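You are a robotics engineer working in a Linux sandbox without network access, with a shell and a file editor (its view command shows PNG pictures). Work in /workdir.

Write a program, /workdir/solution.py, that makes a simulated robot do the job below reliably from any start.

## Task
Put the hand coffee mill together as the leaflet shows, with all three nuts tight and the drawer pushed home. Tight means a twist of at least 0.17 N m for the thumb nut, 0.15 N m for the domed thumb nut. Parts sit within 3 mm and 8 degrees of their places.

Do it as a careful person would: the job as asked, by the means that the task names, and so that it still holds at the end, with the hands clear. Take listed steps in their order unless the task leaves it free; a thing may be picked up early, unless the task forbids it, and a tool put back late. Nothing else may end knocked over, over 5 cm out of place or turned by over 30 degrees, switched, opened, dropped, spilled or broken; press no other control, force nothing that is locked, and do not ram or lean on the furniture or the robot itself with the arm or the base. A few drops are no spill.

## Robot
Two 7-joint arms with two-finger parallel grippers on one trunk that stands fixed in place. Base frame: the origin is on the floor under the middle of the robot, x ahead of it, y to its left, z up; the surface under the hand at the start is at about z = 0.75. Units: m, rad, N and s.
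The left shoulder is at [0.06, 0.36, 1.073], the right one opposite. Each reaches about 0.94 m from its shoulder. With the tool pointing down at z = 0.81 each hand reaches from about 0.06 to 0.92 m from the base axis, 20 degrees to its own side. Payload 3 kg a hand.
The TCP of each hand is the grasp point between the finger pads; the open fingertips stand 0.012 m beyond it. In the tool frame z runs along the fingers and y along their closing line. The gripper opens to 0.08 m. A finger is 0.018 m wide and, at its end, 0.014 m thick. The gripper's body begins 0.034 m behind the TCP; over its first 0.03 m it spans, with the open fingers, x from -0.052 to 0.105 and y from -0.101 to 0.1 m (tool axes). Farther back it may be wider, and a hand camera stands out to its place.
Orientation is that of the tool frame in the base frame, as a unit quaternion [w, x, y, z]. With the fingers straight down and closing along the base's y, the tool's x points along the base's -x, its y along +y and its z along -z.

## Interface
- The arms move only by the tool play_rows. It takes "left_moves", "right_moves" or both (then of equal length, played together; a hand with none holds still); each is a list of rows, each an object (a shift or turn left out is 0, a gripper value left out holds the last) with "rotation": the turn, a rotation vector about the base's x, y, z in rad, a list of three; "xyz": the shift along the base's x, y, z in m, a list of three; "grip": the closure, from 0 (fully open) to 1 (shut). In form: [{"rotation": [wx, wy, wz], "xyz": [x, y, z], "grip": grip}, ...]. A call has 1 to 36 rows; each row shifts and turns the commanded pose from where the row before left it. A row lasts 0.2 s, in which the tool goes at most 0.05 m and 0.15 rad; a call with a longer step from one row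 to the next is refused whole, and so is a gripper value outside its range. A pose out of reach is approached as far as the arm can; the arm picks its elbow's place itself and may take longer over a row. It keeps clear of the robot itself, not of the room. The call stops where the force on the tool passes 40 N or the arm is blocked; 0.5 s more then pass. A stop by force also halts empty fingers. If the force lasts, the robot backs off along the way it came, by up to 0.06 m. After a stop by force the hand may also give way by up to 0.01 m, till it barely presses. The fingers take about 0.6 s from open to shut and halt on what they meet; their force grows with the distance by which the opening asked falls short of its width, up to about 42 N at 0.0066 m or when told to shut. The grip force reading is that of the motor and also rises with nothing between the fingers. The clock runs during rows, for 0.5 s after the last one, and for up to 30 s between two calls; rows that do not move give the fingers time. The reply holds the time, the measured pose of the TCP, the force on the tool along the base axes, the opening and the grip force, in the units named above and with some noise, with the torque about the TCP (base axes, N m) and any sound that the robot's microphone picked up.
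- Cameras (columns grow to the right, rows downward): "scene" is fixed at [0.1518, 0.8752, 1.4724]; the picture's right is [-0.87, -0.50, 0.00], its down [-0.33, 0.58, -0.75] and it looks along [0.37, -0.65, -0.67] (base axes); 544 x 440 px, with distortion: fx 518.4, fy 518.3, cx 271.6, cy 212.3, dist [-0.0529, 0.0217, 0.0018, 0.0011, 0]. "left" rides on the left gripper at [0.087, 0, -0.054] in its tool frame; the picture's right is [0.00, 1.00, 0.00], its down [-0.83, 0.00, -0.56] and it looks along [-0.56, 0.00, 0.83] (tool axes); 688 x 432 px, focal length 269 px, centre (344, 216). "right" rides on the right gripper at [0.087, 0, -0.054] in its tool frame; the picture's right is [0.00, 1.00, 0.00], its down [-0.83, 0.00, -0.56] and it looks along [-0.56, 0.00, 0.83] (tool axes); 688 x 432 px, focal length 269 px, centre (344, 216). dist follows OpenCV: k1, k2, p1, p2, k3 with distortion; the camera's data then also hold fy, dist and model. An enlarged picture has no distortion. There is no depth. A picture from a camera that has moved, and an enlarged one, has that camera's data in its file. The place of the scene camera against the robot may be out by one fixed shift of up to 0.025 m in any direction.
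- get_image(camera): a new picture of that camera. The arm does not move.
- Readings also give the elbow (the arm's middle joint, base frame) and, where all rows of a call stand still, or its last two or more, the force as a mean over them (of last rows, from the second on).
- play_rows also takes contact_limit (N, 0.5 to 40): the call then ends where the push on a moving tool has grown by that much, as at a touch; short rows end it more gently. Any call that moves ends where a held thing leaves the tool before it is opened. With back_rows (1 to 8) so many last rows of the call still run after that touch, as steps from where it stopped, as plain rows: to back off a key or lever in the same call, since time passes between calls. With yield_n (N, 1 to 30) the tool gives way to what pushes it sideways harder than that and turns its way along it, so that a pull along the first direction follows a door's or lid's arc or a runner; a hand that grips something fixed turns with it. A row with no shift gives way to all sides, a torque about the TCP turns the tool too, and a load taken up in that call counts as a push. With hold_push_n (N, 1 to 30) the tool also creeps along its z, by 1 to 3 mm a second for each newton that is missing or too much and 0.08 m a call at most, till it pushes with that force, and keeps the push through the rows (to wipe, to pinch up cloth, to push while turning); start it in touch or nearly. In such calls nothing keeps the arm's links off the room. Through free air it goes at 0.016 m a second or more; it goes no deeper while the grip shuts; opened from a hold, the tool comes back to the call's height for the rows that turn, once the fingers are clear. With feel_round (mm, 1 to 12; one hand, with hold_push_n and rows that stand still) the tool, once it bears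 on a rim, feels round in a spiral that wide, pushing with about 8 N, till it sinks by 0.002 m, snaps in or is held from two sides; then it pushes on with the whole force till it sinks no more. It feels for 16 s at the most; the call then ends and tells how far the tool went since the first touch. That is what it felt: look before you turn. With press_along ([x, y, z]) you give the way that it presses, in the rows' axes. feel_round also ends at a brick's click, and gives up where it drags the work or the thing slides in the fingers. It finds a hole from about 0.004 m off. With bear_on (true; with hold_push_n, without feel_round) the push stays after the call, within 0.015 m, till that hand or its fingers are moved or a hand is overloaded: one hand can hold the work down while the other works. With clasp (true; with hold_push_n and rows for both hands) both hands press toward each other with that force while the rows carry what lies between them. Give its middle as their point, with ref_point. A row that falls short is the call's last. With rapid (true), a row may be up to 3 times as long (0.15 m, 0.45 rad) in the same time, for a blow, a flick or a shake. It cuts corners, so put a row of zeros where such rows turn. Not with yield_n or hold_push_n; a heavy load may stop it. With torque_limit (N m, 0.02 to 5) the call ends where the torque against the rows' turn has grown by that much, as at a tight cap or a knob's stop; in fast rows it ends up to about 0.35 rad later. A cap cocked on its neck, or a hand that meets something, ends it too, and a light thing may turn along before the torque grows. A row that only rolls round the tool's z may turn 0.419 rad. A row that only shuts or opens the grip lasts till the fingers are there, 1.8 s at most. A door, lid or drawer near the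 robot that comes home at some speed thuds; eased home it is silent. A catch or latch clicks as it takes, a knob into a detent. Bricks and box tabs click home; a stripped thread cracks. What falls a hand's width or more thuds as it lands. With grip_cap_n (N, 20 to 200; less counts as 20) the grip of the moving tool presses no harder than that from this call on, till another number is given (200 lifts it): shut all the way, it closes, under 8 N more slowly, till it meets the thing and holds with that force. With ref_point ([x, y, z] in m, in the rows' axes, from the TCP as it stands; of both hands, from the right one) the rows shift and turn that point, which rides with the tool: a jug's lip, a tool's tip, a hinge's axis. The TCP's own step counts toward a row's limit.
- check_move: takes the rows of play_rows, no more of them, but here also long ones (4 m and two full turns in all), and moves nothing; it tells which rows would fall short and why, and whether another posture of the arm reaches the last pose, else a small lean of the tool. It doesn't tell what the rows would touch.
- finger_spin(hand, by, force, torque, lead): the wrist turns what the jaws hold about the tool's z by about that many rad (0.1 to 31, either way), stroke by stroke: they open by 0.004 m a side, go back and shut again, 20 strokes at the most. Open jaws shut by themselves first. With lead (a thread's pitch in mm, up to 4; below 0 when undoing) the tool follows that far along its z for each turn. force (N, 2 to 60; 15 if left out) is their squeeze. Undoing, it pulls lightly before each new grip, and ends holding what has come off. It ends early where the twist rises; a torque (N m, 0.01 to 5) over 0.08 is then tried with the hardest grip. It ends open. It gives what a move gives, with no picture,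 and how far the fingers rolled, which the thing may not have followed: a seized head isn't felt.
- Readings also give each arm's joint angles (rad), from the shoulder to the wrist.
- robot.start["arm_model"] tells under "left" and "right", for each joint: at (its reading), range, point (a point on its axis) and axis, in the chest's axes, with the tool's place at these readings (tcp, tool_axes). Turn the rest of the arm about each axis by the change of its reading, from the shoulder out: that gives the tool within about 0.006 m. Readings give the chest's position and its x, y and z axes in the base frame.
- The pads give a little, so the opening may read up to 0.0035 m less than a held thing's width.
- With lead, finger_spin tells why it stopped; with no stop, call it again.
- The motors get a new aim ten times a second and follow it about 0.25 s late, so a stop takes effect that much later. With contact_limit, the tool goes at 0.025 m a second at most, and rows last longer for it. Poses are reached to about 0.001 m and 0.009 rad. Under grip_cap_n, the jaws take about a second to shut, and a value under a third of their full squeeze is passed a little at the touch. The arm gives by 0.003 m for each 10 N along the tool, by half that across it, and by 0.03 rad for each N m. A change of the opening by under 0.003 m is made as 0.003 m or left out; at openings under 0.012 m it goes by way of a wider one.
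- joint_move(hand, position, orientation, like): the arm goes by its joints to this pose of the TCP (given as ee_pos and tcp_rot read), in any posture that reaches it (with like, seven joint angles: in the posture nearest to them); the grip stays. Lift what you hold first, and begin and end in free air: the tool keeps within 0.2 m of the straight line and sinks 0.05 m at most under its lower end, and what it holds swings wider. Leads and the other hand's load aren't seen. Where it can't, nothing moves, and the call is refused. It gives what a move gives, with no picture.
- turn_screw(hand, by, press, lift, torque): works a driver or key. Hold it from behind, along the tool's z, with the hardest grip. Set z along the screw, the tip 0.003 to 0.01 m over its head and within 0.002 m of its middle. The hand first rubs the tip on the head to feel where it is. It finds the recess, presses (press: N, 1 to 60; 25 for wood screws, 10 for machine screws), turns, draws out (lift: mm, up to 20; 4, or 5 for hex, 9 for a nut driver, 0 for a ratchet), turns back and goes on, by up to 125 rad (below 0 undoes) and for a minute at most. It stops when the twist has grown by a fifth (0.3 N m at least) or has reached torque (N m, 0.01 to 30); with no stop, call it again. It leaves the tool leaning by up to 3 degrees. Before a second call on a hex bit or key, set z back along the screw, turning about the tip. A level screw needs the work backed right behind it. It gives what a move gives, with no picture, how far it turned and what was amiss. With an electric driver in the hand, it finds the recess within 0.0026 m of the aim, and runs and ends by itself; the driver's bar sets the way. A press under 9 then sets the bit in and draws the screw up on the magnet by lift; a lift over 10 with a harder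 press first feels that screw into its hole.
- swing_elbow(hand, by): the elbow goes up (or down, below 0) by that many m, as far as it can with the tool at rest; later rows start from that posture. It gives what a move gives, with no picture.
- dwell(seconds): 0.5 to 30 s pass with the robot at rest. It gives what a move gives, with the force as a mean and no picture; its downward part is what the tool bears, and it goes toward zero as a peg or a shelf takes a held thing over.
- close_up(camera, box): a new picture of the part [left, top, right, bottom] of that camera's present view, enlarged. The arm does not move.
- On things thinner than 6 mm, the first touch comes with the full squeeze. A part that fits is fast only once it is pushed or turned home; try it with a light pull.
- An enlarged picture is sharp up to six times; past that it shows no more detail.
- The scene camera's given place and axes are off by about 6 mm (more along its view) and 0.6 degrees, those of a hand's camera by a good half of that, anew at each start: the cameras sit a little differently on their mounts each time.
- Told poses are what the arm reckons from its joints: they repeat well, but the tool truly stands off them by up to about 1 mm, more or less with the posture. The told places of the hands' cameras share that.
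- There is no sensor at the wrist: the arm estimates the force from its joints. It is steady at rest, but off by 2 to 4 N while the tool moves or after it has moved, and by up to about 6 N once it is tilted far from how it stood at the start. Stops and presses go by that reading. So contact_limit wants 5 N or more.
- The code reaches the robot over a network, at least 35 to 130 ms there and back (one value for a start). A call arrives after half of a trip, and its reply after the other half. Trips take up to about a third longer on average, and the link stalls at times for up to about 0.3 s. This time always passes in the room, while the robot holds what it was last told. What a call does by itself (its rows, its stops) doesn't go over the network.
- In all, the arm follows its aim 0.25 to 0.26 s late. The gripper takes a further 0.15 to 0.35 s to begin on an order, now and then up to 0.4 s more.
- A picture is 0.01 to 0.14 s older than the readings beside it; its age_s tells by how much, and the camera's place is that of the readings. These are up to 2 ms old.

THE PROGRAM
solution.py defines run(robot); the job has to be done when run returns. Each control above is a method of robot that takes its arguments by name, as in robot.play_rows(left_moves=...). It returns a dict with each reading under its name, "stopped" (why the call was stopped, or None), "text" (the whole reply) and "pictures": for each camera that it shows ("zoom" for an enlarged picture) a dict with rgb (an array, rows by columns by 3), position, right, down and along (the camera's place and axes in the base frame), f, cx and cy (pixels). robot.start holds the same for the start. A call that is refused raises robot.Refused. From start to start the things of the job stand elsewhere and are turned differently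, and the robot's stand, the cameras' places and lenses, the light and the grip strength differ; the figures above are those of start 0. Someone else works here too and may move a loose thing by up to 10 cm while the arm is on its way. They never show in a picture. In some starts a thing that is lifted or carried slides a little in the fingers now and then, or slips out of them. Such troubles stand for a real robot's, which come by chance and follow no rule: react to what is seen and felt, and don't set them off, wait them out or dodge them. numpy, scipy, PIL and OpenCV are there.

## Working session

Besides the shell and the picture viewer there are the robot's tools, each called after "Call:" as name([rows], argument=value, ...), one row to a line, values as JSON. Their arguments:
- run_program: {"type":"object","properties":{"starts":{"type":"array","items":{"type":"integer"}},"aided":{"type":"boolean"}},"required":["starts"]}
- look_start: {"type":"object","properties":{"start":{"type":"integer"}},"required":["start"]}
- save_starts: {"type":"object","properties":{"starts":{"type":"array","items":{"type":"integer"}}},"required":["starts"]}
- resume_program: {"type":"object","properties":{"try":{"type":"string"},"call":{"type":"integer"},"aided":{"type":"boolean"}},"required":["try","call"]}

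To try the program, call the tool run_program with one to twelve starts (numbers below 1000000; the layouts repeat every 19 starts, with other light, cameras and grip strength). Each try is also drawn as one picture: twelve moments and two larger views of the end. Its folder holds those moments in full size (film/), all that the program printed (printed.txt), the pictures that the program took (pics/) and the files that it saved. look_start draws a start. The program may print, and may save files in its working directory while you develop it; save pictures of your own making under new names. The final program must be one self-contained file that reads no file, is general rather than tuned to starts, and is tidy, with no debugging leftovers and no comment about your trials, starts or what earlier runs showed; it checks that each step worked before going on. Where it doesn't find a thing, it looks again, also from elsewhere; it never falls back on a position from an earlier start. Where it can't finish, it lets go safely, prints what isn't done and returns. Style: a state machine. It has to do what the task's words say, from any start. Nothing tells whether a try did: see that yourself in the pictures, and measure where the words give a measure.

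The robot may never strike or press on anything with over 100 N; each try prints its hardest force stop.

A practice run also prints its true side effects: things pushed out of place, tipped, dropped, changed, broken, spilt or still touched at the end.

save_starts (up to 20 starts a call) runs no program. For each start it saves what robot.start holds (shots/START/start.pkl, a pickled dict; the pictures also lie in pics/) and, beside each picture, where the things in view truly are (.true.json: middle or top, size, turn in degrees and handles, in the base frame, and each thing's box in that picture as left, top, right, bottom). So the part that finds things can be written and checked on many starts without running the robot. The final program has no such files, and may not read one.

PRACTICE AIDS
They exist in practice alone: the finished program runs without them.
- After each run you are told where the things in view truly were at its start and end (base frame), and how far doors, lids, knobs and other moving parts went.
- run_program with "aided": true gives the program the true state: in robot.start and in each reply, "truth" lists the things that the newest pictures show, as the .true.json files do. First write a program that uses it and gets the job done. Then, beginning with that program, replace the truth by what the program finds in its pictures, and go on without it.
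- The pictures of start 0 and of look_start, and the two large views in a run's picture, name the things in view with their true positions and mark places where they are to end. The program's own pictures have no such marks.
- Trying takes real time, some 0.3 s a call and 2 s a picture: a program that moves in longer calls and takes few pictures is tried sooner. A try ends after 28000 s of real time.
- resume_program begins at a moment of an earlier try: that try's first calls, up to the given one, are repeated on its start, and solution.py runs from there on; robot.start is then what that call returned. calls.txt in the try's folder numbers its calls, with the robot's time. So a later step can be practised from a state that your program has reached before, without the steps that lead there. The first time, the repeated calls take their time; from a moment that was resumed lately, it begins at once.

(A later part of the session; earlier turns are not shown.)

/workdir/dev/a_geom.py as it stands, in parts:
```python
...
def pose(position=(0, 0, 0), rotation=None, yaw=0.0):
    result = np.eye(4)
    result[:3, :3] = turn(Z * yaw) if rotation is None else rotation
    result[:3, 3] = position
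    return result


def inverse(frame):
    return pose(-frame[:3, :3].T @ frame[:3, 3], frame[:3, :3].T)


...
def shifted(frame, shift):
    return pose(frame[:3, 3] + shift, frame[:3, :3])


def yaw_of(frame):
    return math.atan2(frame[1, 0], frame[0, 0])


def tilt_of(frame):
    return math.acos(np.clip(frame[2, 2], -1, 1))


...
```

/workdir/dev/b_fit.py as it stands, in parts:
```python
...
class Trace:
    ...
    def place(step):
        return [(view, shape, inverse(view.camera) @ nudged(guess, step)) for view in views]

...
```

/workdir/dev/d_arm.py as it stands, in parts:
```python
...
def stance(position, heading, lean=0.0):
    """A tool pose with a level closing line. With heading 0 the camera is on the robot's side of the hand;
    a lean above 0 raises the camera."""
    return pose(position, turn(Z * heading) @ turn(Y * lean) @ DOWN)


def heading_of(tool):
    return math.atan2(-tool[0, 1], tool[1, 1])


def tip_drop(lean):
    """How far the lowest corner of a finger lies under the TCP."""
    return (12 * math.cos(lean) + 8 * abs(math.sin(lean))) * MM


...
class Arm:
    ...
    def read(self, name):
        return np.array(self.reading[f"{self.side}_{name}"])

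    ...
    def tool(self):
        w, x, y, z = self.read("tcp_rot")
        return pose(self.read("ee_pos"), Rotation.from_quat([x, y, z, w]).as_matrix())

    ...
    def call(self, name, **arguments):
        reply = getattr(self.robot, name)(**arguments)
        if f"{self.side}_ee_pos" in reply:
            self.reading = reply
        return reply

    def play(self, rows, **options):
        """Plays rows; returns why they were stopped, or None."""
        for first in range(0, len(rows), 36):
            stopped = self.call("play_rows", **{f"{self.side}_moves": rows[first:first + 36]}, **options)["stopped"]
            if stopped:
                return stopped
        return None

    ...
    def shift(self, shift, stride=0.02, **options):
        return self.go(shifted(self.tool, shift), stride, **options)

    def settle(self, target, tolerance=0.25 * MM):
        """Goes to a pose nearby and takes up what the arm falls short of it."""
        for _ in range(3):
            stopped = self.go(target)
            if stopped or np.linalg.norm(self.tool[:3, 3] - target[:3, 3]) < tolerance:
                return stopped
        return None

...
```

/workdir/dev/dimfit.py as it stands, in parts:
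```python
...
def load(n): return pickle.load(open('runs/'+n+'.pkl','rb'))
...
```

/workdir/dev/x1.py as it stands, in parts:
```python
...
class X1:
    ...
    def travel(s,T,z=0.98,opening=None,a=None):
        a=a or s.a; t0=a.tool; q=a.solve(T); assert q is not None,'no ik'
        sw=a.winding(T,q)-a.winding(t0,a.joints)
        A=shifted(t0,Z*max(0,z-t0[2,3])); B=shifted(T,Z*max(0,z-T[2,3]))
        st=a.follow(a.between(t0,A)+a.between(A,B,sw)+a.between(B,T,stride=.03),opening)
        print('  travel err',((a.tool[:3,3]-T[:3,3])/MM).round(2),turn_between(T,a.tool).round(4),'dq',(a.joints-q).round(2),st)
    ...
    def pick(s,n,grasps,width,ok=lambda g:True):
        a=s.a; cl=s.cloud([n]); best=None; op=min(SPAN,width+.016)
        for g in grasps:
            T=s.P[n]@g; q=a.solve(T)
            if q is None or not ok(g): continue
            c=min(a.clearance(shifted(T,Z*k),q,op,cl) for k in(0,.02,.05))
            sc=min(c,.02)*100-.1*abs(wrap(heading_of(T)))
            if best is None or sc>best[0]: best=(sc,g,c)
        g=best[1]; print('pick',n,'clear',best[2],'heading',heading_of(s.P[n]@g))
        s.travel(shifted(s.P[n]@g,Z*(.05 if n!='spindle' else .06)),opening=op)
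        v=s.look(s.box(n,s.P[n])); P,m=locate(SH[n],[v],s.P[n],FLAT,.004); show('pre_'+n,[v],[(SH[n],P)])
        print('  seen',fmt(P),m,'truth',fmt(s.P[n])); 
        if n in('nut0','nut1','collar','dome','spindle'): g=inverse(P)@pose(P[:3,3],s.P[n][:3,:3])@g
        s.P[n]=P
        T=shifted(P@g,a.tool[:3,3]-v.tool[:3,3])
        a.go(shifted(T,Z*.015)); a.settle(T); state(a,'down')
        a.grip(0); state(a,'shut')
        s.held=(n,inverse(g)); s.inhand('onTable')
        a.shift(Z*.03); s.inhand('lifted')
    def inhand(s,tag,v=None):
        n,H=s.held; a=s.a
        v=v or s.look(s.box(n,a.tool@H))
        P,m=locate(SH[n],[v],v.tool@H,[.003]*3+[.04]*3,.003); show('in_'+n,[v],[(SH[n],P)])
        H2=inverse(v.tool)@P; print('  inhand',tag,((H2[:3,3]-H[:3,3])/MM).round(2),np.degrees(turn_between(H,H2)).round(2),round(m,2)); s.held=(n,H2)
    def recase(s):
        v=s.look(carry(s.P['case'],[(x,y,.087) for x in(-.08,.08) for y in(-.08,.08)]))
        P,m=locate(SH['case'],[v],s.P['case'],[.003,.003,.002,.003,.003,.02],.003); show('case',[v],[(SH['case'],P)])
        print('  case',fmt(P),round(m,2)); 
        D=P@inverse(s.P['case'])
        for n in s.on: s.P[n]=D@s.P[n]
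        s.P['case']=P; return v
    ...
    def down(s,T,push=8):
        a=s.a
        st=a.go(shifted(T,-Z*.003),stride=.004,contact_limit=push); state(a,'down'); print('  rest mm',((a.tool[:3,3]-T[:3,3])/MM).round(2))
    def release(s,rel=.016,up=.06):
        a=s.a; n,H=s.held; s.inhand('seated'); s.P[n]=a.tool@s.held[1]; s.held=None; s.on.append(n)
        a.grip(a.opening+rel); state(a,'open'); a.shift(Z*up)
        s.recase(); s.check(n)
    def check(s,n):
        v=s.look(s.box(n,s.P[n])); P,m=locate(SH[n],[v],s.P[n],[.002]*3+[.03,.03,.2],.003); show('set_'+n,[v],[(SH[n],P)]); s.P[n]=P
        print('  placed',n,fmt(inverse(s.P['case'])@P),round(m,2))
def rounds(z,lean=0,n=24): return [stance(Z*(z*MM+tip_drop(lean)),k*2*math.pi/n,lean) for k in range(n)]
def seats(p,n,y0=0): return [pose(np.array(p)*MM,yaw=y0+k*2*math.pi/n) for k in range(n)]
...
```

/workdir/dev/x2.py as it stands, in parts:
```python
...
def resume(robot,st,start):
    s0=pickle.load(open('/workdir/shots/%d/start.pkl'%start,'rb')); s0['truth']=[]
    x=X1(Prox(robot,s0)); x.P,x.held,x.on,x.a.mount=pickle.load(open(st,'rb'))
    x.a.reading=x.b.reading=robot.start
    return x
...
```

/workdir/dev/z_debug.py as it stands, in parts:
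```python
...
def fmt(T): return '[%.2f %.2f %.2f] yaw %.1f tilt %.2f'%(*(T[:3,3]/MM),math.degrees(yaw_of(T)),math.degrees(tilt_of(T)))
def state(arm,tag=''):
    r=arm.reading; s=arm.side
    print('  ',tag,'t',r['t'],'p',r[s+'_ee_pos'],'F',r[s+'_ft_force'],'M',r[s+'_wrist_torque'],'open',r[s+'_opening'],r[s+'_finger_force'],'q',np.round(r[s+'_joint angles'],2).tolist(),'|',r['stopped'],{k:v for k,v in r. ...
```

```bash
cd /workdir; cat > dev/lay.py <<'EOF'
import json,glob,pickle,numpy as np
import matplotlib
EOF
python3 -c "import matplotlib" ; ls shots/0 shots/0/pics; python3 - <<'EOF'
import json,glob,numpy as np,pickle
for s in range(19):
    T={}
    for f in glob.glob(f'/workdir/shots/{s}/**/*.true.json',recursive=True):
        d=json.load(open(f)); d=d if isinstance(d,list) else d.get('things',d)
        for t in d: T[(t['name'],tuple(t['centre']))]=t
    c=[t for t in T.values() if t['name']=='mill case'][0]
    p=np.array(c['centre'])
    st=pickle.load(open(f'/workdir/shots/{s}/start.pkl','rb'))
    print(s,p[:2],c['yaw'],'dR %.3f dL %.3f'%(np.hypot(p[0]-.06,p[1]+.36),np.hypot(p[0]-.06,p[1]-.36)),st['chest position'],[ (t['name'][:6],t['centre'][:2],t['yaw']) for t in T.values() if 'syrup' in t['name'] or 'leaflet' in t['name']])
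EOF
```

```text
shots/0:
pics
start.pkl

shots/0/pics:
000_left.json
000_left.png
000_left.true.json
000_right.json
000_right.png
000_right.true.json
000_scene.json
000_scene.png
000_scene.true.json
0 [0.622 0.269] -2.0 dR 0.843 dL 0.569 [0.0, 0.0001, 1.073] [('vanill', [0.628, -0.165], -84.0), ('mint s', [0.558, -0.24], -87.0), ('cherry', [0.718, -0.245], -98.0)]
1 [0.762 0.296] -173.0 dR 0.961 dL 0.705 [-0.0001, 0.0001, 1.0731] [('syrup ', [0.663, -0.38], -90.0), ('mint s', [0.608, -0.19], -87.0)]
2 [0.657 0.207] -170.0 dR 0.823 dL 0.616 [-0.0001, 0.0001, 1.073] [('vanill', [0.628, -0.165], -84.0), ('mint s', [0.558, -0.24], -87.0), ('cherry', [0.718, -0.245], -98.0)]
3 [0.664 0.262] -85.0 dR 0.867 dL 0.612 [-0.0, 0.0002, 1.0731] [('vanill', [0.628, -0.165], -84.0), ('mint s', [0.558, -0.24], -87.0), ('cherry', [0.718, -0.245], -98.0)]
4 [0.695 0.293] 57.0 dR 0.911 dL 0.639 [0.0003, -0.0002, 1.0731] [('vanill', [0.628, -0.165], -84.0), ('mint s', [0.558, -0.24], -87.0), ('cherry', [0.718, -0.245], -98.0)]
5 [0.617 0.328] 152.0 dR 0.885 dL 0.558 [-0.0001, -0.0001, 1.073] [('vanill', [0.578, -0.115], -84.0), ('mint s', [0.508, -0.19], -87.0)]
6 [0.637 0.263] 174.0 dR 0.849 dL 0.585 [-0.0002, 0.0001, 1.0731] [('vanill', [0.628, -0.165], -84.0), ('mint s', [0.558, -0.24], -87.0)]
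7 [0.664 0.305] -91.0 dR 0.898 dL 0.606 [-0.0, -0.0, 1.073] [('vanill', [0.578, -0.115], -84.0), ('mint s', [0.508, -0.19], -87.0), ('cherry', [0.668, -0.195], -98.0)]
8 [0.653 0.28 ] -175.0 dR 0.872 dL 0.598 [0.0, -0.0001, 1.0729] [('vanill', [0.578, -0.115], -84.0), ('mint s', [0.508, -0.19], -87.0), ('cherry', [0.668, -0.195], -98.0)]
9 [0.723 0.198] 180.0 dR 0.867 dL 0.683 [0.0, -0.0, 1.073] [('vanill', [0.628, -0.165], -84.0), ('mint s', [0.558, -0.24], -87.0), ('cherry', [0.718, -0.245], -98.0)]
10 [0.477 0.32 ] 66.0 dR 0.798 dL 0.419 [0.0001, 0.0002, 1.073] [('vanill', [0.578, -0.115], -84.0), ('mint s', [0.508, -0.19], -87.0), ('cherry', [0.668, -0.195], -98.0)]
11 [0.501 0.2  ] -36.0 dR 0.713 dL 0.469 [-0.0, -0.0001, 1.073] [('vanill', [0.628, -0.165], -84.0), ('mint s', [0.558, -0.24], -87.0), ('cherry', [0.718, -0.245], -98.0)]
12 [0.674 0.265] -91.0 dR 0.876 dL 0.621 [-0.0, -0.0, 1.073] [('vanill', [0.628, -0.165], -84.0), ('mint s', [0.558, -0.24], -87.0), ('cherry', [0.718, -0.245], -98.0)]
13 [0.662 0.209] -88.0 dR 0.828 dL 0.621 [-0.0001, -0.0, 1.0731] [('vanill', [0.628, -0.165], -84.0), ('mint s', [0.558, -0.24], -87.0), ('cherry', [0.718, -0.245], -98.0)]
14 [0.663 0.36 ] -90.0 dR 0.939 dL 0.603 [0.0, -0.0001, 1.0729] [('vanill', [0.628, -0.065], -84.0), ('mint s', [0.558, -0.14], -87.0), ('cherry', [0.718, -0.145], -98.0)]
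15 [0.5   0.075] 10.0 dR 0.619 dL 0.524 [0.0001, -0.0001, 1.073] [('mint s', [0.608, -0.19], -87.0), ('vanill', [0.678, -0.115], -84.0), ('cherry', [0.768, -0.195], -98.0)]
16 [0.653 0.303] 76.0 dR 0.890 dL 0.596 [0.0, -0.0002, 1.0729] [('vanill', [0.578, -0.115], -84.0), ('mint s', [0.508, -0.19], -87.0), ('cherry', [0.668, -0.195], -98.0)]
17 [0.66  0.402] -85.0 dR 0.970 dL 0.601 [0.0, 0.0, 1.073] [('vanill', [0.578, -0.065], -84.0), ('mint s', [0.508, -0.14], -87.0), ('cherry', [0.668, -0.145], -98.0)]
18 [0.696 0.193] 180.0 dR 0.843 dL 0.658 [0.0002, 0.0002, 1.073] [('vanill', [0.678, -0.165], -84.0), ('mint s', [0.608, -0.24], -87.0), ('cherry', [0.768, -0.245], -98.0)]Traceback (most recent call last):
  File "<string>", line 1, in <module>
    import matplotlib
ModuleNotFoundError: No module named 'matplotlib'
```

```bash
cd /workdir; tail -2 runs/009_start0/calls.txt; cat > dev/x3.py <<'EOF'
import time
def ty(r,*names): return [(t['name'],t['yaw'],t['centre']) for t in r['truth'] if t['name'] in names]
def save(x,n): pickle.dump((x.P,x.held,x.on,x.a.mount),open(n,'wb'))
def run(robot):
    x=resume(robot,'/workdir/runs/007_start0/st.pk',0); a=x.a
    x.P.pop('ring'); x.on.remove('ring')
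    a.shift(Z*.08); x.recase()
    x.pick('collar',rounds(1.0),.032)
    S,T=x.place(seats((0,0,141),24),.04); x.down(T,6); x.release(); x.check('spindle')
    sp=inverse(x.P['case'])@x.P['spindle']; print(ty(a.call('get_image',camera='left'),'burr spindle','thrust collar','mill case'),fmt(x.P['spindle']))
    x.pick('crank',[stance((.024,0,.001+tip_drop(0)),h) for h in (0,math.pi)],.012)
    S,T=x.place(seats((0,0,149.5),4,yaw_of(sp)),.03); x.down(T,6); x.release()
    print(ty(a.call('get_image',camera='left'),'burr spindle','crank','mill case'))
    x.pick('dome',rounds(2.0),.025)
    S,T=x.place(seats((0,0,160),24),.018); x.down(T,6); x.inhand('on')
    print(fmt(inverse(x.P['case'])@a.tool@x.held[1]))
    save(x,'st.pk')
    for k in range(3):
        r=a.call('finger_spin',hand='left',by=1.0,force=15,lead=1.0); state(a,'spin')
        print(ty(a.call('get_image',camera='left'),'burr spindle','crank','domed thumb nut'))
        a.play([{'rotation':[0,0,.333]}]*3)
EOF
cat dev/a_geom.py dev/b_fit.py dev/c_parts.py dev/d_arm.py dev/z_debug.py dev/x1.py dev/x2.py dev/x3.py > solution.py
```

```text
281 389.8 s get_image
282 390.9 s play_rows
```

Call:
resume_program(try="007_start0", call=177, aided=true)

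```text
start 0: the program ran to its end; ended at 351 s after 70 calls; force stops 3, the hardest at 55 N; side effects: mill spindle is still touched; picture: runs/010_start0/film.png
truly, at the start (base frame, m): mill case middle [0.622, 0.269, 0.802], turned -2.0 degrees; burr spindle middle [0.753, 0.283, 0.808], turned -66.0 degrees; ring burr middle [0.444, 0.287, 0.765], turned -62.0 degrees; hopper middle [0.667, 0.592, 0.777], turned 71.0 degrees; thrust collar middle [0.552, 0.386, 0.754], turned -53.0 degrees; crank middle [0.488, 0.1, 0.769], turned 25.0 degrees; grounds drawer middle [0.495, -0.053, 0.771], turned 137.0 degrees; thumb nut middle [0.44, 0.187, 0.759], turned -108.0 degrees; thumb nut middle [0.771, 0.056, 0.759], turned 58.0 degrees; domed thumb nut middle [0.756, 0.195, 0.76], turned 28.0 degrees; vanilla syrup middle [0.628, -0.165, 0.816], turned -84.0 degrees; mint syrup middle [0.558, -0.24, 0.816], turned -87.0 degrees; cherry syrup middle [0.718, -0.245, 0.816], turned -98.0 degrees
truly, at the end (base frame, m): mill case middle [0.623, 0.267, 0.802], turned -2.0 degrees; burr spindle middle [0.624, 0.266, 0.862], turned -105.0 degrees; ring burr middle [0.295, 0.298, 0.774], turned 155.0 degrees; hopper middle [0.624, 0.266, 0.864], turned 43.0 degrees; thrust collar middle [0.552, 0.386, 0.754], turned -53.0 degrees; crank middle [0.668, 0.255, 0.914], turned -15.0 degrees; grounds drawer middle [0.495, -0.053, 0.771], turned 137.0 degrees; thumb nut middle [0.564, 0.21, 0.85], turned 151.0 degrees; thumb nut middle [0.771, 0.056, 0.759], turned 58.0 degrees; domed thumb nut middle [0.756, 0.195, 0.76], turned 28.0 degrees; mill leaflet middle [0.918, 0.257, 0.883], turned -90.0 degrees
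3, 0.16, 1.41, -0.16, 0.86, 0.27] | None {'stops so far': '3, the hardest at 55 N'}
  inhand onTable [-0. -0.  0.] [ 0. -0.  0.] 0.0
  inhand lifted [ 1.08 -0.75  1.67] [-0.53 -0.58  0.  ] 0.17
place dome clear -0.00706403546351398
  travel err [ 0.62 -0.12 -0.15] [-0.003  -0.0049 -0.0031] dq [-0.27  0.01  0.28  0.   -0.09 -0.    0.06] None
  inhand over [ 1.44 -1.08  1.14] [-0.1  -0.01 -0.  ] 0.37
  case [623.78 265.66 749.84] yaw -1.9 tilt 0.07 0.88
   aligned t 337.9 p [0.6267, 0.2657, 0.9446] F [-0.9, 0.2, 2.2] M [0.03, -0.13, -0.09] open 0.0 23.0 q [-0.11, 0.26, 0.28, 2.09, -0.09, 0.83, -0.59] | None {'stops so far': '3, the hardest at 55 N'}
   down t 339.9 p [0.6276, 0.2654, 0.9329] F [0.5, -0.5, 1.5] M [0.09, 0.13, 0.04] open 0.0 22.7 q [-0.11, 0.27, 0.28, 2.1, -0.1, 0.79, -0.59] | stopped in row 6 (left hand): the force on the tool changed by as much as was asked; the commanded pose now lies on the row's line, as far along as the tool got {'stops so far': '3, the hardest at 55 N', 'stopped in row 6 (left hand)': "the force on the tool changed by as much as was asked; the commanded pose now lies on the row's line, as far along as the tool got"}
  rest mm [ 1.04 -0.43  6.3 ]
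  inhand on [-0.03 -0.1   0.78] [ 0.28 -0.36  0.01] 0.59
[0.56 0.04 165.52] yaw -15.0 tilt 0.54
   spin t 342.2 p [0.6263, 0.2656, 0.9329] F [1.3, -0.4, 0.9] M [0.27, 0.27, 0.1] open 0.0 23.1 q [-0.11, 0.27, 0.28, 2.11, -0.09, 0.79, -0.59] | the jaws are shut, and hold nothing {'stops so far': '3, the hardest at 55 N', 'fingers rolled': 0.0, 'strokes': 0}
[('burr spindle', -106.0, [0.624, 0.266, 0.862]), ('crank', -16.0, [0.668, 0.254, 0.914]), ('domed thumb nut', 28.0, [0.756, 0.195, 0.76])]
   spin t 345.7 p [0.6266, 0.2657, 0.9329] F [-0.9, -0.4, 2.4] M [0.06, -0.01, 0.16] open 0.0 23.0 q [0.01, 0.26, 0.16, 2.11, -0.04, 0.77, 0.37] | the jaws are shut, and hold nothing {'stops so far': '3, the hardest at 55 N', 'fingers rolled': 0.0, 'strokes': 0}
[('burr spindle', -106.0, [0.624, 0.266, 0.862]), ('crank', -16.0, [0.668, 0.254, 0.914]), ('domed thumb nut', 28.0, [0.756, 0.195, 0.76])]
   spin t 349.3 p [0.627, 0.2654, 0.9329] F [-0.8, 1.3, 2.6] M [-0.04, 0.0, 0.24] open 0.0 22.6 q [0.13, 0.25, 0.03, 2.12, 0.0, 0.76, 1.34] | the jaws are shut, and hold nothing {'stops so far': '3, the hardest at 55 N', 'fingers rolled': 0.0, 'strokes': 0}
[('burr spindle', -106.0, [0.624, 0.266, 0.862]), ('crank', -16.0, [0.668, 0.254, 0.914]), ('domed thumb nut', 28.0, [0.756, 0.195, 0.76])]
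```

```bash
cd /workdir; cat runs/010_start0/printed.txt | cut -c1-280
```

```text
  case [624.28 266.11 749.74] yaw -2.1 tilt 0.15 0.75
pick collar clear -0.005297650187190285 heading -0.6632251157578452
  travel err [-0.2 -1.2  1.1] [-0.0038  0.0013 -0.0005] dq [-0.07 -0.    0.06 -0.   -0.04  0.01  0.03] None
  seen [553.01 384.81 750.23] yaw -53.0 tilt 0.01 0.8851259928224753 truth [552.00 386.00 750.00] yaw -53.0 tilt 0.00
   down t 287.5 p [0.556, 0.383, 0.7885] F [-0.4, -1.0, 0.2] M [0.23, 0.03, 0.11] open 0.0477 0.1 q [-0.2, 0.41, 0.13, 2.43, -0.0, 0.25, -0.76] | stopped in row 2 (left hand): the force on the tool passed its limit at 55 N (the readings are from after the stop); the commanded pos
   shut t 289.0 p [0.5562, 0.3846, 0.788] F [-0.1, -1.0, 1.1] M [0.32, -0.1, 0.12] open 0.0 31.2 q [-0.17, 0.41, 0.1, 2.42, -0.02, 0.27, -0.73] | None {'stops so far': '2, the hardest at 55 N'}
  inhand onTable [ 0.62 -0.93 -0.  ] [0.1  0.16 0.  ] 0.3
  inhand lifted [ 0.46  1.88 -0.64] [ 0.27  0.31 -0.  ] 0.28
place collar clear 0.00046177265476666715
  travel err [-0.11 -0.06  0.59] [ 0.0037 -0.0029  0.0072] dq [-0.23  0.    0.24  0.   -0.09 -0.    0.07] None
  inhand over [-0.21 -0.82 -0.12] [-0.05  0.09  0.  ] 0.22
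  case [624.00 265.84 749.78] yaw -2.0 tilt 0.10 0.87
   aligned t 296.4 p [0.6235, 0.2654, 0.9435] F [-1.4, 0.4, 2.0] M [0.04, -0.14, -0.04] open 0.0 31.0 q [-0.07, 0.23, 0.24, 2.13, -0.07, 0.77, -0.61] | None {'stops so far': '2, the hardest at 55 N'}
   down t 298.1 p [0.6241, 0.2651, 0.933] F [0.0, 0.4, 3.0] M [0.22, 0.27, 0.02] open 0.0 30.5 q [-0.07, 0.25, 0.24, 2.14, -0.08, 0.75, -0.61] | stopped in row 5 (left hand): the force on the tool changed by as much as was asked; the commanded pose now lies on the row's line, as 
  rest mm [ 0.61  0.58 29.32]
  inhand seated [ 0.16  0.63 -0.33] [-0.35 -0.08  0.  ] 0.31
   open t 299.5 p [0.624, 0.2651, 0.933] F [-0.4, 0.5, 2.3] M [0.15, 0.21, 0.02] open 0.0161 0.1 q [-0.07, 0.25, 0.24, 2.14, -0.08, 0.75, -0.61] | None {'stops so far': '2, the hardest at 55 N'}
  case [624.02 265.55 749.80] yaw -2.0 tilt 0.08 0.89
  placed collar [0.40 -0.27 171.16] yaw -60.3 tilt 0.38 0.33
  placed spindle [-0.46 0.34 55.97] yaw -102.6 tilt 0.36 0.6
[('mill case', -2.0, [0.623, 0.267, 0.802]), ('burr spindle', -104.0, [0.623, 0.266, 0.862]), ('thrust collar', -53.0, [0.552, 0.386, 0.754])] [623.51 265.94 805.77] yaw -104.6 tilt 0.44
pick crank clear 0.004999999999999977 heading 0.4363323129985824
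  travel err [-0.86 -0.43 -0.4 ] [0.0035 0.0028 0.0012] dq [-0.35  0.02  0.31 -0.01 -0.27  0.02  0.2 ] None
  seen [448.09 80.94 750.46] yaw 25.3 tilt 0.01 0.7126885835920147 truth [448.30 81.49 750.00] yaw 25.0 tilt 0.00
   down t 309.7 p [0.4689, 0.0909, 0.7632] F [-0.7, 2.0, 3.5] M [-0.42, -0.09, -0.01] open 0.0279 0.1 q [0.3, 0.49, 0.22, 2.38, -0.36, 0.31, 1.28] | None {'stops so far': '2, the hardest at 55 N'}
   shut t 310.9 p [0.4689, 0.0909, 0.7632] F [-0.7, 2.4, 3.6] M [-0.44, -0.1, 0.0] open 0.0112 42.2 q [0.3, 0.49, 0.22, 2.38, -0.36, 0.31, 1.28] | None {'stops so far': '2, the hardest at 55 N'}
  inhand onTable [-0.22  0.19 -0.6 ] [-0.32 -0.29  0.17] 0.74
  inhand lifted [ 0.32 -0.01 -0.26] [ 0.27  0.1  -0.02] 0.71
place crank clear 0.004037524110777192
  travel err [ 0.24 -0.48  0.31] [-0.0037 -0.0036 -0.0031] dq [-0.2   0.01  0.2  -0.   -0.08  0.    0.05] None
  inhand over [-0.14 -0.03  0.06] [0.27 0.02 0.02] 0.74
  case [623.81 265.89 749.87] yaw -2.0 tilt 0.08 0.82
   aligned t 319.0 p [0.6465, 0.2595, 0.9422] F [-0.7, -0.9, 1.8] M [0.15, 0.1, -0.01] open 0.0112 41.5 q [-0.02, 0.3, 0.2, 2.03, -0.08, 0.81, -0.03] | None {'stops so far': '2, the hardest at 55 N'}
   down t 321.4 p [0.6466, 0.2593, 0.9121] F [-1.6, 0.3, 6.3] M [0.04, 0.22, -0.03] open 0.0112 42.1 q [-0.05, 0.36, 0.23, 2.04, -0.12, 0.77, -0.0] | None {'stops so far': '2, the hardest at 55 N'}
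  rest mm [ 0.29 -0.45 -0.44]
  inhand seated [ 0.44 -0.04 -0.64] [-0.17  0.36 -0.09] 0.72
   open t 323.1 p [0.6465, 0.2594, 0.9121] F [-1.5, 0.3, 3.0] M [-0.03, -0.02, -0.03] open 0.0273 0.0 q [-0.05, 0.36, 0.23, 2.04, -0.12, 0.77, -0.0] | None {'stops so far': '2, the hardest at 55 N'}
  case [623.93 265.90 749.80] yaw -2.0 tilt 0.09 0.83
  placed crank [-0.46 -0.11 150.41] yaw -12.8 tilt 1.18 0.52
[('mill case', -2.0, [0.623, 0.267, 0.802]), ('burr spindle', -105.0, [0.624, 0.266, 0.862]), ('crank', -15.0, [0.668, 0.255, 0.914])]
pick dome clear -0.02060056632814654 heading -0.034906585039887104
  travel err [0.4 0.  0.5] [-0.     -0.002  -0.0011] dq [-0.13  0.01  0.16 -0.01 -0.17  0.01  0.09] None
  seen [756.68 194.82 750.00] yaw 28.0 tilt 0.00 0.6612713532291605 truth [756.00 195.00 750.00] yaw 28.0 tilt 0.00
   down t 330.4 p [0.7548, 0.1947, 0.783] F [2.2, 1.9, 7.3] M [0.07, 0.61, -0.04] open 0.0411 0.0 q [0.1, 0.93, 0.16, 1.41, -0.16, 0.87, 0.27] | stopped in row 2 (left hand): the force on the tool passed its limit at 52 N (the readings are from after the stop); the commanded pose
   shut t 331.6 p [0.7546, 0.195, 0.7831] F [-0.2, 0.6, 5.1] M [0.01, 0.19, 0.14] open 0.0 23.5 q [0.1, 0.93, 0.16, 1.41, -0.16, 0.86, 0.27] | None {'stops so far': '3, the hardest at 55 N'}
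  inhand onTable [-0. -0.  0.] [ 0. -0.  0.] 0.0
  inhand lifted [ 1.08 -0.75  1.67] [-0.53 -0.58  0.  ] 0.17
place dome clear -0.00706403546351398
  travel err [ 0.62 -0.12 -0.15] [-0.003  -0.0049 -0.0031] dq [-0.27  0.01  0.28  0.   -0.09 -0.    0.06] None
  inhand over [ 1.44 -1.08  1.14] [-0.1  -0.01 -0.  ] 0.37
  case [623.78 265.66 749.84] yaw -1.9 tilt 0.07 0.88
   aligned t 337.9 p [0.6267, 0.2657, 0.9446] F [-0.9, 0.2, 2.2] M [0.03, -0.13, -0.09] open 0.0 23.0 q [-0.11, 0.26, 0.28, 2.09, -0.09, 0.83, -0.59] | None {'stops so far': '3, the hardest at 55 N'}
   down t 339.9 p [0.6276, 0.2654, 0.9329] F [0.5, -0.5, 1.5] M [0.09, 0.13, 0.04] open 0.0 22.7 q [-0.11, 0.27, 0.28, 2.1, -0.1, 0.79, -0.59] | stopped in row 6 (left hand): the force on the tool changed by as much as was asked; the commanded pose now lies on the row's line, as 
  rest mm [ 1.04 -0.43  6.3 ]
  inhand on [-0.03 -0.1   0.78] [ 0.28 -0.36  0.01] 0.59
[0.56 0.04 165.52] yaw -15.0 tilt 0.54
   spin t 342.2 p [0.6263, 0.2656, 0.9329] F [1.3, -0.4, 0.9] M [0.27, 0.27, 0.1] open 0.0 23.1 q [-0.11, 0.27, 0.28, 2.11, -0.09, 0.79, -0.59] | the jaws are shut, and hold nothing {'stops so far': '3, the hardest at 55 N', 'fingers rolled': 0.0, 'strokes': 0}
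[('burr spindle', -106.0, [0.624, 0.266, 0.862]), ('crank', -16.0, [0.668, 0.254, 0.914]), ('domed thumb nut', 28.0, [0.756, 0.195, 0.76])]
   spin t 345.7 p [0.6266, 0.2657, 0.9329] F [-0.9, -0.4, 2.4] M [0.06, -0.01, 0.16] open 0.0 23.0 q [0.01, 0.26, 0.16, 2.11, -0.04, 0.77, 0.37] | the jaws are shut, and hold nothing {'stops so far': '3, the hardest at 55 N', 'fingers rolled': 0.0, 'strokes': 0}
[('burr spindle', -106.0, [0.624, 0.266, 0.862]), ('crank', -16.0, [0.668, 0.254, 0.914]), ('domed thumb nut', 28.0, [0.756, 0.195, 0.76])]
   spin t 349.3 p [0.627, 0.2654, 0.9329] F [-0.8, 1.3, 2.6] M [-0.04, 0.0, 0.24] open 0.0 22.6 q [0.13, 0.25, 0.03, 2.12, 0.0, 0.76, 1.34] | the jaws are shut, and hold nothing {'stops so far': '3, the hardest at 55 N', 'fingers rolled': 0.0, 'strokes': 0}
[('burr spindle', -106.0, [0.624, 0.266, 0.862]), ('crank', -16.0, [0.668, 0.254, 0.914]), ('domed thumb nut', 28.0, [0.756, 0.195, 0.76])]
```

```bash
cd /workdir; sed -n '205,250p' runs/010_start0/calls.txt | tr '\n' ';'; python3 - <<'EOF'
import re
s=open('dev/x1.py').read()
s=s.replace("g=best[1]; print('pick',n,'clear',best[2],'heading',heading_of(s.P[n]@g))","g=best[1]; print('pick',n,'clear',best[2],'heading',heading_of(s.P[n]@g),'tilt',math.pi-tilt_of(g)); assert best[2]>0.002")
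open('dev/x1.py','w').write(s)
EOF
cat > dev/x3.py <<'EOF'
import time
def ty(r,*names): return [(t['name'],t['yaw'],t['centre']) for t in r['truth'] if t['name'] in names]
def save(x,n): pickle.dump((x.P,x.held,x.on,x.a.mount),open(n,'wb'))
def run(robot):
    x=resume(robot,'/workdir/runs/007_start0/st.pk',0); a=x.a
    x.P.pop('ring'); x.on.remove('ring')
    a.shift(Z*.08); x.recase()
    x.P['spindle']=x.P['case']@pose((0,0,.054),yaw=math.radians(-102.5))
    x.pick('collar',rounds(1.0,.5)+rounds(1.0,.7),.032)
    S,T=x.place(seats((0,0,141),24),.04); x.down(T,6); x.release(); x.check('spindle')
    sp=inverse(x.P['case'])@x.P['spindle']; print(ty(a.call('get_image',camera='left'),'burr spindle','thrust collar','mill case'),fmt(x.P['spindle']))
    x.pick('crank',[stance((.024,0,.001+tip_drop(0)),h) for h in (0,math.pi)],.012)
    S,T=x.place(seats((0,0,149.5),4,yaw_of(sp)),.03); x.down(T,6); x.release()
    print(ty(a.call('get_image',camera='left'),'burr spindle','crank','mill case'))
    save(x,'st0.pk')
    x.pick('dome',rounds(1.0,.5)+rounds(1.0,.7),.025)
    S,T=x.place(seats((0,0,160),24),.018); x.down(T,6); x.release(up=.03)
    save(x,'st.pk')
    P=x.P['dome']; T=stance(P[:3,3]+Z*.015,yaw_of(x.P['crank'])+.5)
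    x.travel(shifted(T,Z*.03),.9); x.check('dome'); a.settle(shifted(T,x.P['dome'][:3,3]-P[:3,3]))
    for k in range(3):
        r=a.call('finger_spin',hand='left',by=1.0,force=15,lead=1.0); state(a,'spin')
        print(ty(a.call('get_image',camera='left'),'burr spindle','crank','domed thumb nut'))
        a.play([{'rotation':[0,0,.333]}]*3)
EOF
cat dev/a_geom.py dev/b_fit.py dev/c_parts.py dev/d_arm.py dev/z_debug.py dev/x1.py dev/x2.py dev/x3.py > solution.py
```

```text
205 308.0 s play_rows;206 308.8 s play_rows;207 309.7 s play_rows;208 310.9 s play_rows;209 311.1 s close_up;210 312.2 s play_rows;211 312.3 s close_up;212 316.1 s play_rows;213 316.2 s close_up;214 316.4 s close_up;215 317.3 s play_rows;216 318.2 s play_rows;217 319.0 s play_rows;218 321.4 s play_rows;219 321.6 s close_up;220 323.1 s play_rows;221 324.4 s play_rows;222 324.5 s close_up;223 324.7 s close_up;224 324.9 s get_image;225 328.0 s play_rows;226 328.2 s close_up;227 329.3 s play_rows;228 330.4 s play_rows;229 331.6 s play_rows;230 331.8 s close_up;231 332.9 s play_rows;232 333.0 s close_up;233 336.7 s play_rows;234 336.9 s close_up;235 337.1 s close_up;236 337.9 s play_rows;237 339.9 s play_rows;238 340.0 s close_up;239 342.2 s finger_spin;240 342.3 s get_image;241 343.6 s play_rows;242 345.7 s finger_spin;243 345.9 s get_image;244 347.1 s play_rows;245 349.3 s finger_spin;246 349.4 s get_image;247 351.2 s play_rows;
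```

Call:
resume_program(try="007_start0", call=177, aided=true)

```text
start 0: the program ran to its end; ended at 385 s after 84 calls; force stops 0; side effects: none; picture: runs/011_start0/film.png
truly, at the start (base frame, m): mill case middle [0.622, 0.269, 0.802], turned -2.0 degrees; burr spindle middle [0.753, 0.283, 0.808], turned -66.0 degrees; ring burr middle [0.444, 0.287, 0.765], turned -62.0 degrees; hopper middle [0.667, 0.592, 0.777], turned 71.0 degrees; thrust collar middle [0.552, 0.386, 0.754], turned -53.0 degrees; crank middle [0.488, 0.1, 0.769], turned 25.0 degrees; grounds drawer middle [0.495, -0.053, 0.771], turned 137.0 degrees; thumb nut middle [0.44, 0.187, 0.759], turned -108.0 degrees; thumb nut middle [0.771, 0.056, 0.759], turned 58.0 degrees; domed thumb nut middle [0.756, 0.195, 0.76], turned 28.0 degrees; vanilla syrup middle [0.628, -0.165, 0.816], turned -84.0 degrees; mint syrup middle [0.558, -0.24, 0.816], turned -87.0 degrees; cherry syrup middle [0.718, -0.245, 0.816], turned -98.0 degrees
truly, at the end (base frame, m): mill case middle [0.623, 0.267, 0.802], turned -2.0 degrees; burr spindle middle [0.623, 0.267, 0.862], turned 84.0 degrees; ring burr middle [0.295, 0.298, 0.774], turned 155.0 degrees; hopper middle [0.624, 0.267, 0.864], turned 43.0 degrees; thrust collar middle [0.623, 0.267, 0.895], turned 164.0 degrees; crank middle [0.323, -0.037, 0.764], turned -64.0 degrees; grounds drawer middle [0.495, -0.053, 0.771], turned 137.0 degrees; thumb nut middle [0.564, 0.211, 0.85], turned 150.0 degrees; thumb nut middle [0.771, 0.056, 0.759], turned 58.0 degrees; domed thumb nut middle [0.623, 0.267, 0.925], turned -128.0 degrees; mill leaflet middle [0.937, 0.26, 0.883], turned -88.0 degrees
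0.42] 0.78
  inhand lifted [ 0.02 -0.04 -0.07] [ 0.21 -0.02  0.17] 0.72
place dome clear 0.0100235088337501
  travel err [-0.29  0.89  0.53] [-0.001   0.0018 -0.0007] dq [-0.12  0.    0.14 -0.01 -0.06  0.03  0.03] None
  inhand over [ 0.11 -0.01 -0.13] [-0.05 -0.42 -0.05] 0.78
  case [624.04 265.48 749.50] yaw -2.0 tilt 0.08 0.83
   aligned t 347.6 p [0.6224, 0.2664, 0.9432] F [-3.8, 1.4, 4.9] M [-0.2, -0.58, -0.13] open 0.0238 41.6 q [0.23, 0.51, 0.11, 1.69, -0.51, 1.51, -0.55] | None {}
   down t 349.4 p [0.6224, 0.2664, 0.9301] F [-2.3, 1.3, 5.5] M [-0.16, -0.3, -0.2] open 0.0238 42.1 q [0.23, 0.52, 0.11, 1.71, -0.51, 1.48, -0.54] | stopped in row 6 (left hand): the force on the tool changed by as much as was asked; the commanded pose now lies on the row's line, as far along as the tool got {'stopped in row 6 (left hand)': "the force on the tool changed by as much as was asked; the commanded pose now lies on the row's line, as far along as the tool got"}
  rest mm [-0.04  0.02  4.47]
  inhand seated [-0.06 -0.01  0.09] [0.04 0.11 0.03] 0.79
   open t 350.7 p [0.6222, 0.2662, 0.9302] F [-2.1, 1.2, 4.3] M [-0.08, -0.2, -0.04] open 0.0396 0.1 q [0.23, 0.52, 0.11, 1.71, -0.52, 1.47, -0.54] | None {}
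  case [623.89 265.60 749.64] yaw -2.0 tilt 0.08 0.83
  placed dome [0.65 -0.23 164.63] yaw 44.9 tilt 0.31 0.77
  travel err [ 0.39 -0.19 -0.27] [0.0033 0.0064 0.0009] dq [-0.03  0.    0.03 -0.01 -0.01  0.01  0.01] None
  placed dome [0.61 0.35 165.71] yaw 44.9 tilt 0.33 0.74
   spin t 365.0 p [0.624, 0.2658, 0.9304] F [0.7, -0.1, 2.1] M [0.08, 0.06, 0.05] open 0.0385 0.1 q [0.02, 0.26, 0.14, 2.12, -0.05, 0.77, -0.58] | None {'fingers rolled': 0.995, 'strokes': 1}
[('burr spindle', -162.0, [0.624, 0.267, 0.862]), ('crank', -64.0, [0.323, -0.037, 0.764]), ('domed thumb nut', -14.0, [0.624, 0.267, 0.925])]
   spin t 374.7 p [0.624, 0.266, 0.9302] F [-1.0, -1.6, 1.3] M [0.22, -0.12, 0.01] open 0.0385 0.0 q [0.02, 0.26, 0.14, 2.12, -0.05, 0.77, -0.57] | None {'fingers rolled': 0.995, 'strokes': 1}
[('burr spindle', 141.0, [0.624, 0.267, 0.862]), ('crank', -64.0, [0.323, -0.037, 0.764]), ('domed thumb nut', -71.0, [0.624, 0.267, 0.925])]
   spin t 383.4 p [0.624, 0.2663, 0.9292] F [-0.2, -0.9, 1.9] M [0.13, 0.04, 0.06] open 0.0383 0.0 q [0.02, 0.26, 0.14, 2.13, -0.05, 0.75, -0.57] | None {'fingers rolled': 0.995, 'strokes': 1}
[('burr spindle', 84.0, [0.623, 0.267, 0.862]), ('crank', -64.0, [0.323, -0.037, 0.764]), ('domed thumb nut', -128.0, [0.623, 0.267, 0.925])]
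```

```bash
cd /workdir; cat runs/011_start0/printed.txt | cut -c1-250
```

```text
  case [624.28 266.11 749.74] yaw -2.1 tilt 0.15 0.75
pick collar clear 0.010311624336087491 heading 2.4783675378319483 tilt 0.6999999999999997
  travel err [0.2  1.2  0.87] [ 0.0031 -0.0008  0.0006] dq [ 0.09 -0.   -0.09  0.    0.01  0.03  0.01] None
  seen [552.81 384.76 750.10] yaw -53.0 tilt 0.00 0.7887302881428726 truth [552.00 386.00 750.00] yaw -53.0 tilt 0.00
   down t 288.2 p [0.5514, 0.3847, 0.766] F [1.7, -3.7, -0.4] M [0.21, 0.09, 0.24] open 0.0477 0.1 q [-0.11, 0.48, 0.01, 2.36, 2.01, 0.52, 0.44] | None {}
   shut t 289.9 p [0.552, 0.385, 0.766] F [2.2, -3.4, 0.2] M [0.16, 0.27, 0.18] open 0.0301 41.9 q [-0.11, 0.48, 0.01, 2.36, 2.01, 0.52, 0.44] | None {}
  inhand onTable [-0.26  0.1   0.26] [ 0.14 -0.08  0.12] 0.82
  inhand lifted [-0.11  0.01  0.03] [ 0.05 -0.36  0.04] 0.8
place collar clear 0.012255013770912985
  travel err [ 0.3   0.79 -0.34] [-0.0012 -0.0002  0.0033] dq [-0.11  0.01  0.14 -0.   -0.06 -0.    0.05] None
  inhand over [ 0.17 -0.05 -0.05] [0.09 0.47 0.08] 0.78
  case [624.47 265.71 749.61] yaw -2.0 tilt 0.13 0.87
   aligned t 301.0 p [0.6234, 0.2669, 0.9464] F [-1.3, 0.9, 3.7] M [0.06, -0.29, 0.02] open 0.0301 41.8 q [0.03, 0.66, 0.14, 1.41, 0.0, 1.77, 0.15] | None {}
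   down t 304.1 p [0.6238, 0.2658, 0.907] F [-1.7, 2.4, 4.2] M [-0.27, -0.31, 0.43] open 0.0301 41.8 q [0.04, 0.71, 0.14, 1.43, -0.01, 1.7, 0.14] | stopped in row 11 (left hand): the force on the tool changed by as much as was asked; the commanded po
  rest mm [0.41 0.15 0.8 ]
  inhand seated [-0.07  0.01  0.03] [-0.04 -0.12 -0.04] 0.84
   open t 305.5 p [0.6237, 0.2658, 0.907] F [-1.6, 2.4, 4.1] M [-0.27, -0.31, 0.43] open 0.0462 0.0 q [0.04, 0.71, 0.14, 1.43, -0.01, 1.7, 0.14] | None {}
  case [624.38 265.75 749.81] yaw -2.0 tilt 0.12 0.85
  placed collar [0.30 -0.16 141.30] yaw 164.6 tilt 0.12 0.84
  placed spindle [-0.81 -0.16 54.98] yaw -102.4 tilt 0.31 0.86
[('mill case', -2.0, [0.623, 0.267, 0.802]), ('burr spindle', -104.0, [0.623, 0.266, 0.862]), ('thrust collar', 163.0, [0.624, 0.266, 0.895])] [623.47 265.67 804.79] yaw -104.3 tilt 0.22
pick crank clear 0.004999999999999977 heading 0.4363323129985824 tilt 0.0
  travel err [-0.76 -0.13 -0.2 ] [-0.002  -0.0004 -0.0031] dq [-0.27  0.01  0.24 -0.   -0.2   0.01  0.14] None
  seen [448.30 80.88 750.05] yaw 25.3 tilt 0.02 0.711163737092398 truth [448.30 81.49 750.00] yaw 25.0 tilt 0.00
   down t 314.9 p [0.469, 0.091, 0.7631] F [-0.8, 1.1, 2.1] M [0.01, 0.01, 0.09] open 0.0282 0.0 q [0.37, 0.48, 0.17, 2.38, -0.26, 0.3, 1.22] | None {}
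   shut t 316.2 p [0.4691, 0.0909, 0.7633] F [-1.2, 1.2, 1.8] M [0.04, -0.15, 0.03] open 0.0112 41.8 q [0.37, 0.48, 0.17, 2.38, -0.26, 0.29, 1.22] | None {}
  inhand onTable [-0.09  0.23 -0.38] [-0.27 -0.43  0.26] 0.74
  inhand lifted [ 0.36 -0.   -0.33] [-0.13  0.12 -0.05] 0.7
place crank clear 0.004325561700111025
  travel err [-93.56 -88.94  58.88] [ 0.0055 -0.0018  0.3546] dq [ 0.   -0.27  0.19  0.2  -0.01  0.06  0.56] stopped in row 10 (left hand): the held thing left the tool; the commanded pose is now the measured one
  inhand over [-2.35  0.46  1.22] [-0.8   1.44 -0.69] 0.27
  case [624.35 266.09 749.81] yaw -2.1 tilt 0.09 0.78
   aligned t 324.3 p [0.644, 0.259, 0.944] F [1.3, 1.1, 1.7] M [-0.1, 0.18, -0.04] open 0.0 31.5 q [0.04, 0.28, 0.13, 2.05, -0.02, 0.79, -0.08] | None {}
   down t 326.8 p [0.6439, 0.259, 0.9113] F [0.2, 1.4, 3.2] M [-0.09, 0.14, -0.02] open 0.0 32.0 q [0.04, 0.34, 0.13, 2.07, -0.03, 0.72, -0.07] | None {}
  rest mm [-0.1  -0.42 -2.41]
  inhand seated [-0.4   0.89  1.29] [0.22 0.25 0.6 ] 0.29
   open t 328.2 p [0.6439, 0.259, 0.9108] F [-0.8, 0.3, 1.9] M [0.25, 0.01, -0.06] open 0.0161 0.0 q [0.04, 0.34, 0.13, 2.07, -0.04, 0.72, -0.07] | None {}
  case [624.13 265.83 749.87] yaw -2.0 tilt 0.09 0.81
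  placed crank [1.41 -0.08 146.51] yaw -13.4 tilt 0.77 0.19
[('mill case', -2.0, [0.623, 0.267, 0.802]), ('burr spindle', -104.0, [0.623, 0.266, 0.862]), ('crank', -64.0, [0.323, -0.037, 0.764])]
pick dome clear 0.007981179564691378 heading -1.3439035240356336 tilt 0.6999999999999997
  travel err [ 0.2  -0.2   0.47] [-0.0026 -0.0028  0.003 ] dq [-0.06  0.01  0.12 -0.01 -0.11  0.03  0.03] None
  seen [756.65 194.66 749.33] yaw 28.0 tilt 0.01 0.727906369525388 truth [756.00 195.00 750.00] yaw 28.0 tilt 0.00
   down t 338.6 p [0.7552, 0.195, 0.765] F [-2.5, 2.5, 6.5] M [-0.5, -0.22, -0.1] open 0.0409 0.4 q [0.36, 1.33, 0.06, 0.73, -0.61, 1.55, -0.8] | None {}
   shut t 339.8 p [0.7552, 0.1948, 0.765] F [-2.9, 1.7, 5.8] M [-0.48, -0.2, -0.12] open 0.0238 42.2 q [0.36, 1.33, 0.06, 0.73, -0.61, 1.55, -0.8] | None {}
  inhand onTable [-1.23 -0.   -0.06] [0.5  0.67 0.42] 0.78
  inhand lifted [ 0.02 -0.04 -0.07] [ 0.21 -0.02  0.17] 0.72
place dome clear 0.0100235088337501
  travel err [-0.29  0.89  0.53] [-0.001   0.0018 -0.0007] dq [-0.12  0.    0.14 -0.01 -0.06  0.03  0.03] None
  inhand over [ 0.11 -0.01 -0.13] [-0.05 -0.42 -0.05] 0.78
  case [624.04 265.48 749.50] yaw -2.0 tilt 0.08 0.83
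   aligned t 347.6 p [0.6224, 0.2664, 0.9432] F [-3.8, 1.4, 4.9] M [-0.2, -0.58, -0.13] open 0.0238 41.6 q [0.23, 0.51, 0.11, 1.69, -0.51, 1.51, -0.55] | None {}
   down t 349.4 p [0.6224, 0.2664, 0.9301] F [-2.3, 1.3, 5.5] M [-0.16, -0.3, -0.2] open 0.0238 42.1 q [0.23, 0.52, 0.11, 1.71, -0.51, 1.48, -0.54] | stopped in row 6 (left hand): the force on the tool changed by as much as was asked; the commanded p
  rest mm [-0.04  0.02  4.47]
  inhand seated [-0.06 -0.01  0.09] [0.04 0.11 0.03] 0.79
   open t 350.7 p [0.6222, 0.2662, 0.9302] F [-2.1, 1.2, 4.3] M [-0.08, -0.2, -0.04] open 0.0396 0.1 q [0.23, 0.52, 0.11, 1.71, -0.52, 1.47, -0.54] | None {}
  case [623.89 265.60 749.64] yaw -2.0 tilt 0.08 0.83
  placed dome [0.65 -0.23 164.63] yaw 44.9 tilt 0.31 0.77
  travel err [ 0.39 -0.19 -0.27] [0.0033 0.0064 0.0009] dq [-0.03  0.    0.03 -0.01 -0.01  0.01  0.01] None
  placed dome [0.61 0.35 165.71] yaw 44.9 tilt 0.33 0.74
   spin t 365.0 p [0.624, 0.2658, 0.9304] F [0.7, -0.1, 2.1] M [0.08, 0.06, 0.05] open 0.0385 0.1 q [0.02, 0.26, 0.14, 2.12, -0.05, 0.77, -0.58] | None {'fingers rolled': 0.995, 'strokes': 1}
[('burr spindle', -162.0, [0.624, 0.267, 0.862]), ('crank', -64.0, [0.323, -0.037, 0.764]), ('domed thumb nut', -14.0, [0.624, 0.267, 0.925])]
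   spin t 374.7 p [0.624, 0.266, 0.9302] F [-1.0, -1.6, 1.3] M [0.22, -0.12, 0.01] open 0.0385 0.0 q [0.02, 0.26, 0.14, 2.12, -0.05, 0.77, -0.57] | None {'fingers rolled': 0.995, 'strokes': 1}
[('burr spindle', 141.0, [0.624, 0.267, 0.862]), ('crank', -64.0, [0.323, -0.037, 0.764]), ('domed thumb nut', -71.0, [0.624, 0.267, 0.925])]
   spin t 383.4 p [0.624, 0.2663, 0.9292] F [-0.2, -0.9, 1.9] M [0.13, 0.04, 0.06] open 0.0383 0.0 q [0.02, 0.26, 0.14, 2.13, -0.05, 0.75, -0.57] | None {'fingers rolled': 0.995, 'strokes': 1}
[('burr spindle', 84.0, [0.623, 0.267, 0.862]), ('crank', -64.0, [0.323, -0.037, 0.764]), ('domed thumb nut', -128.0, [0.623, 0.267, 0.925])]
```

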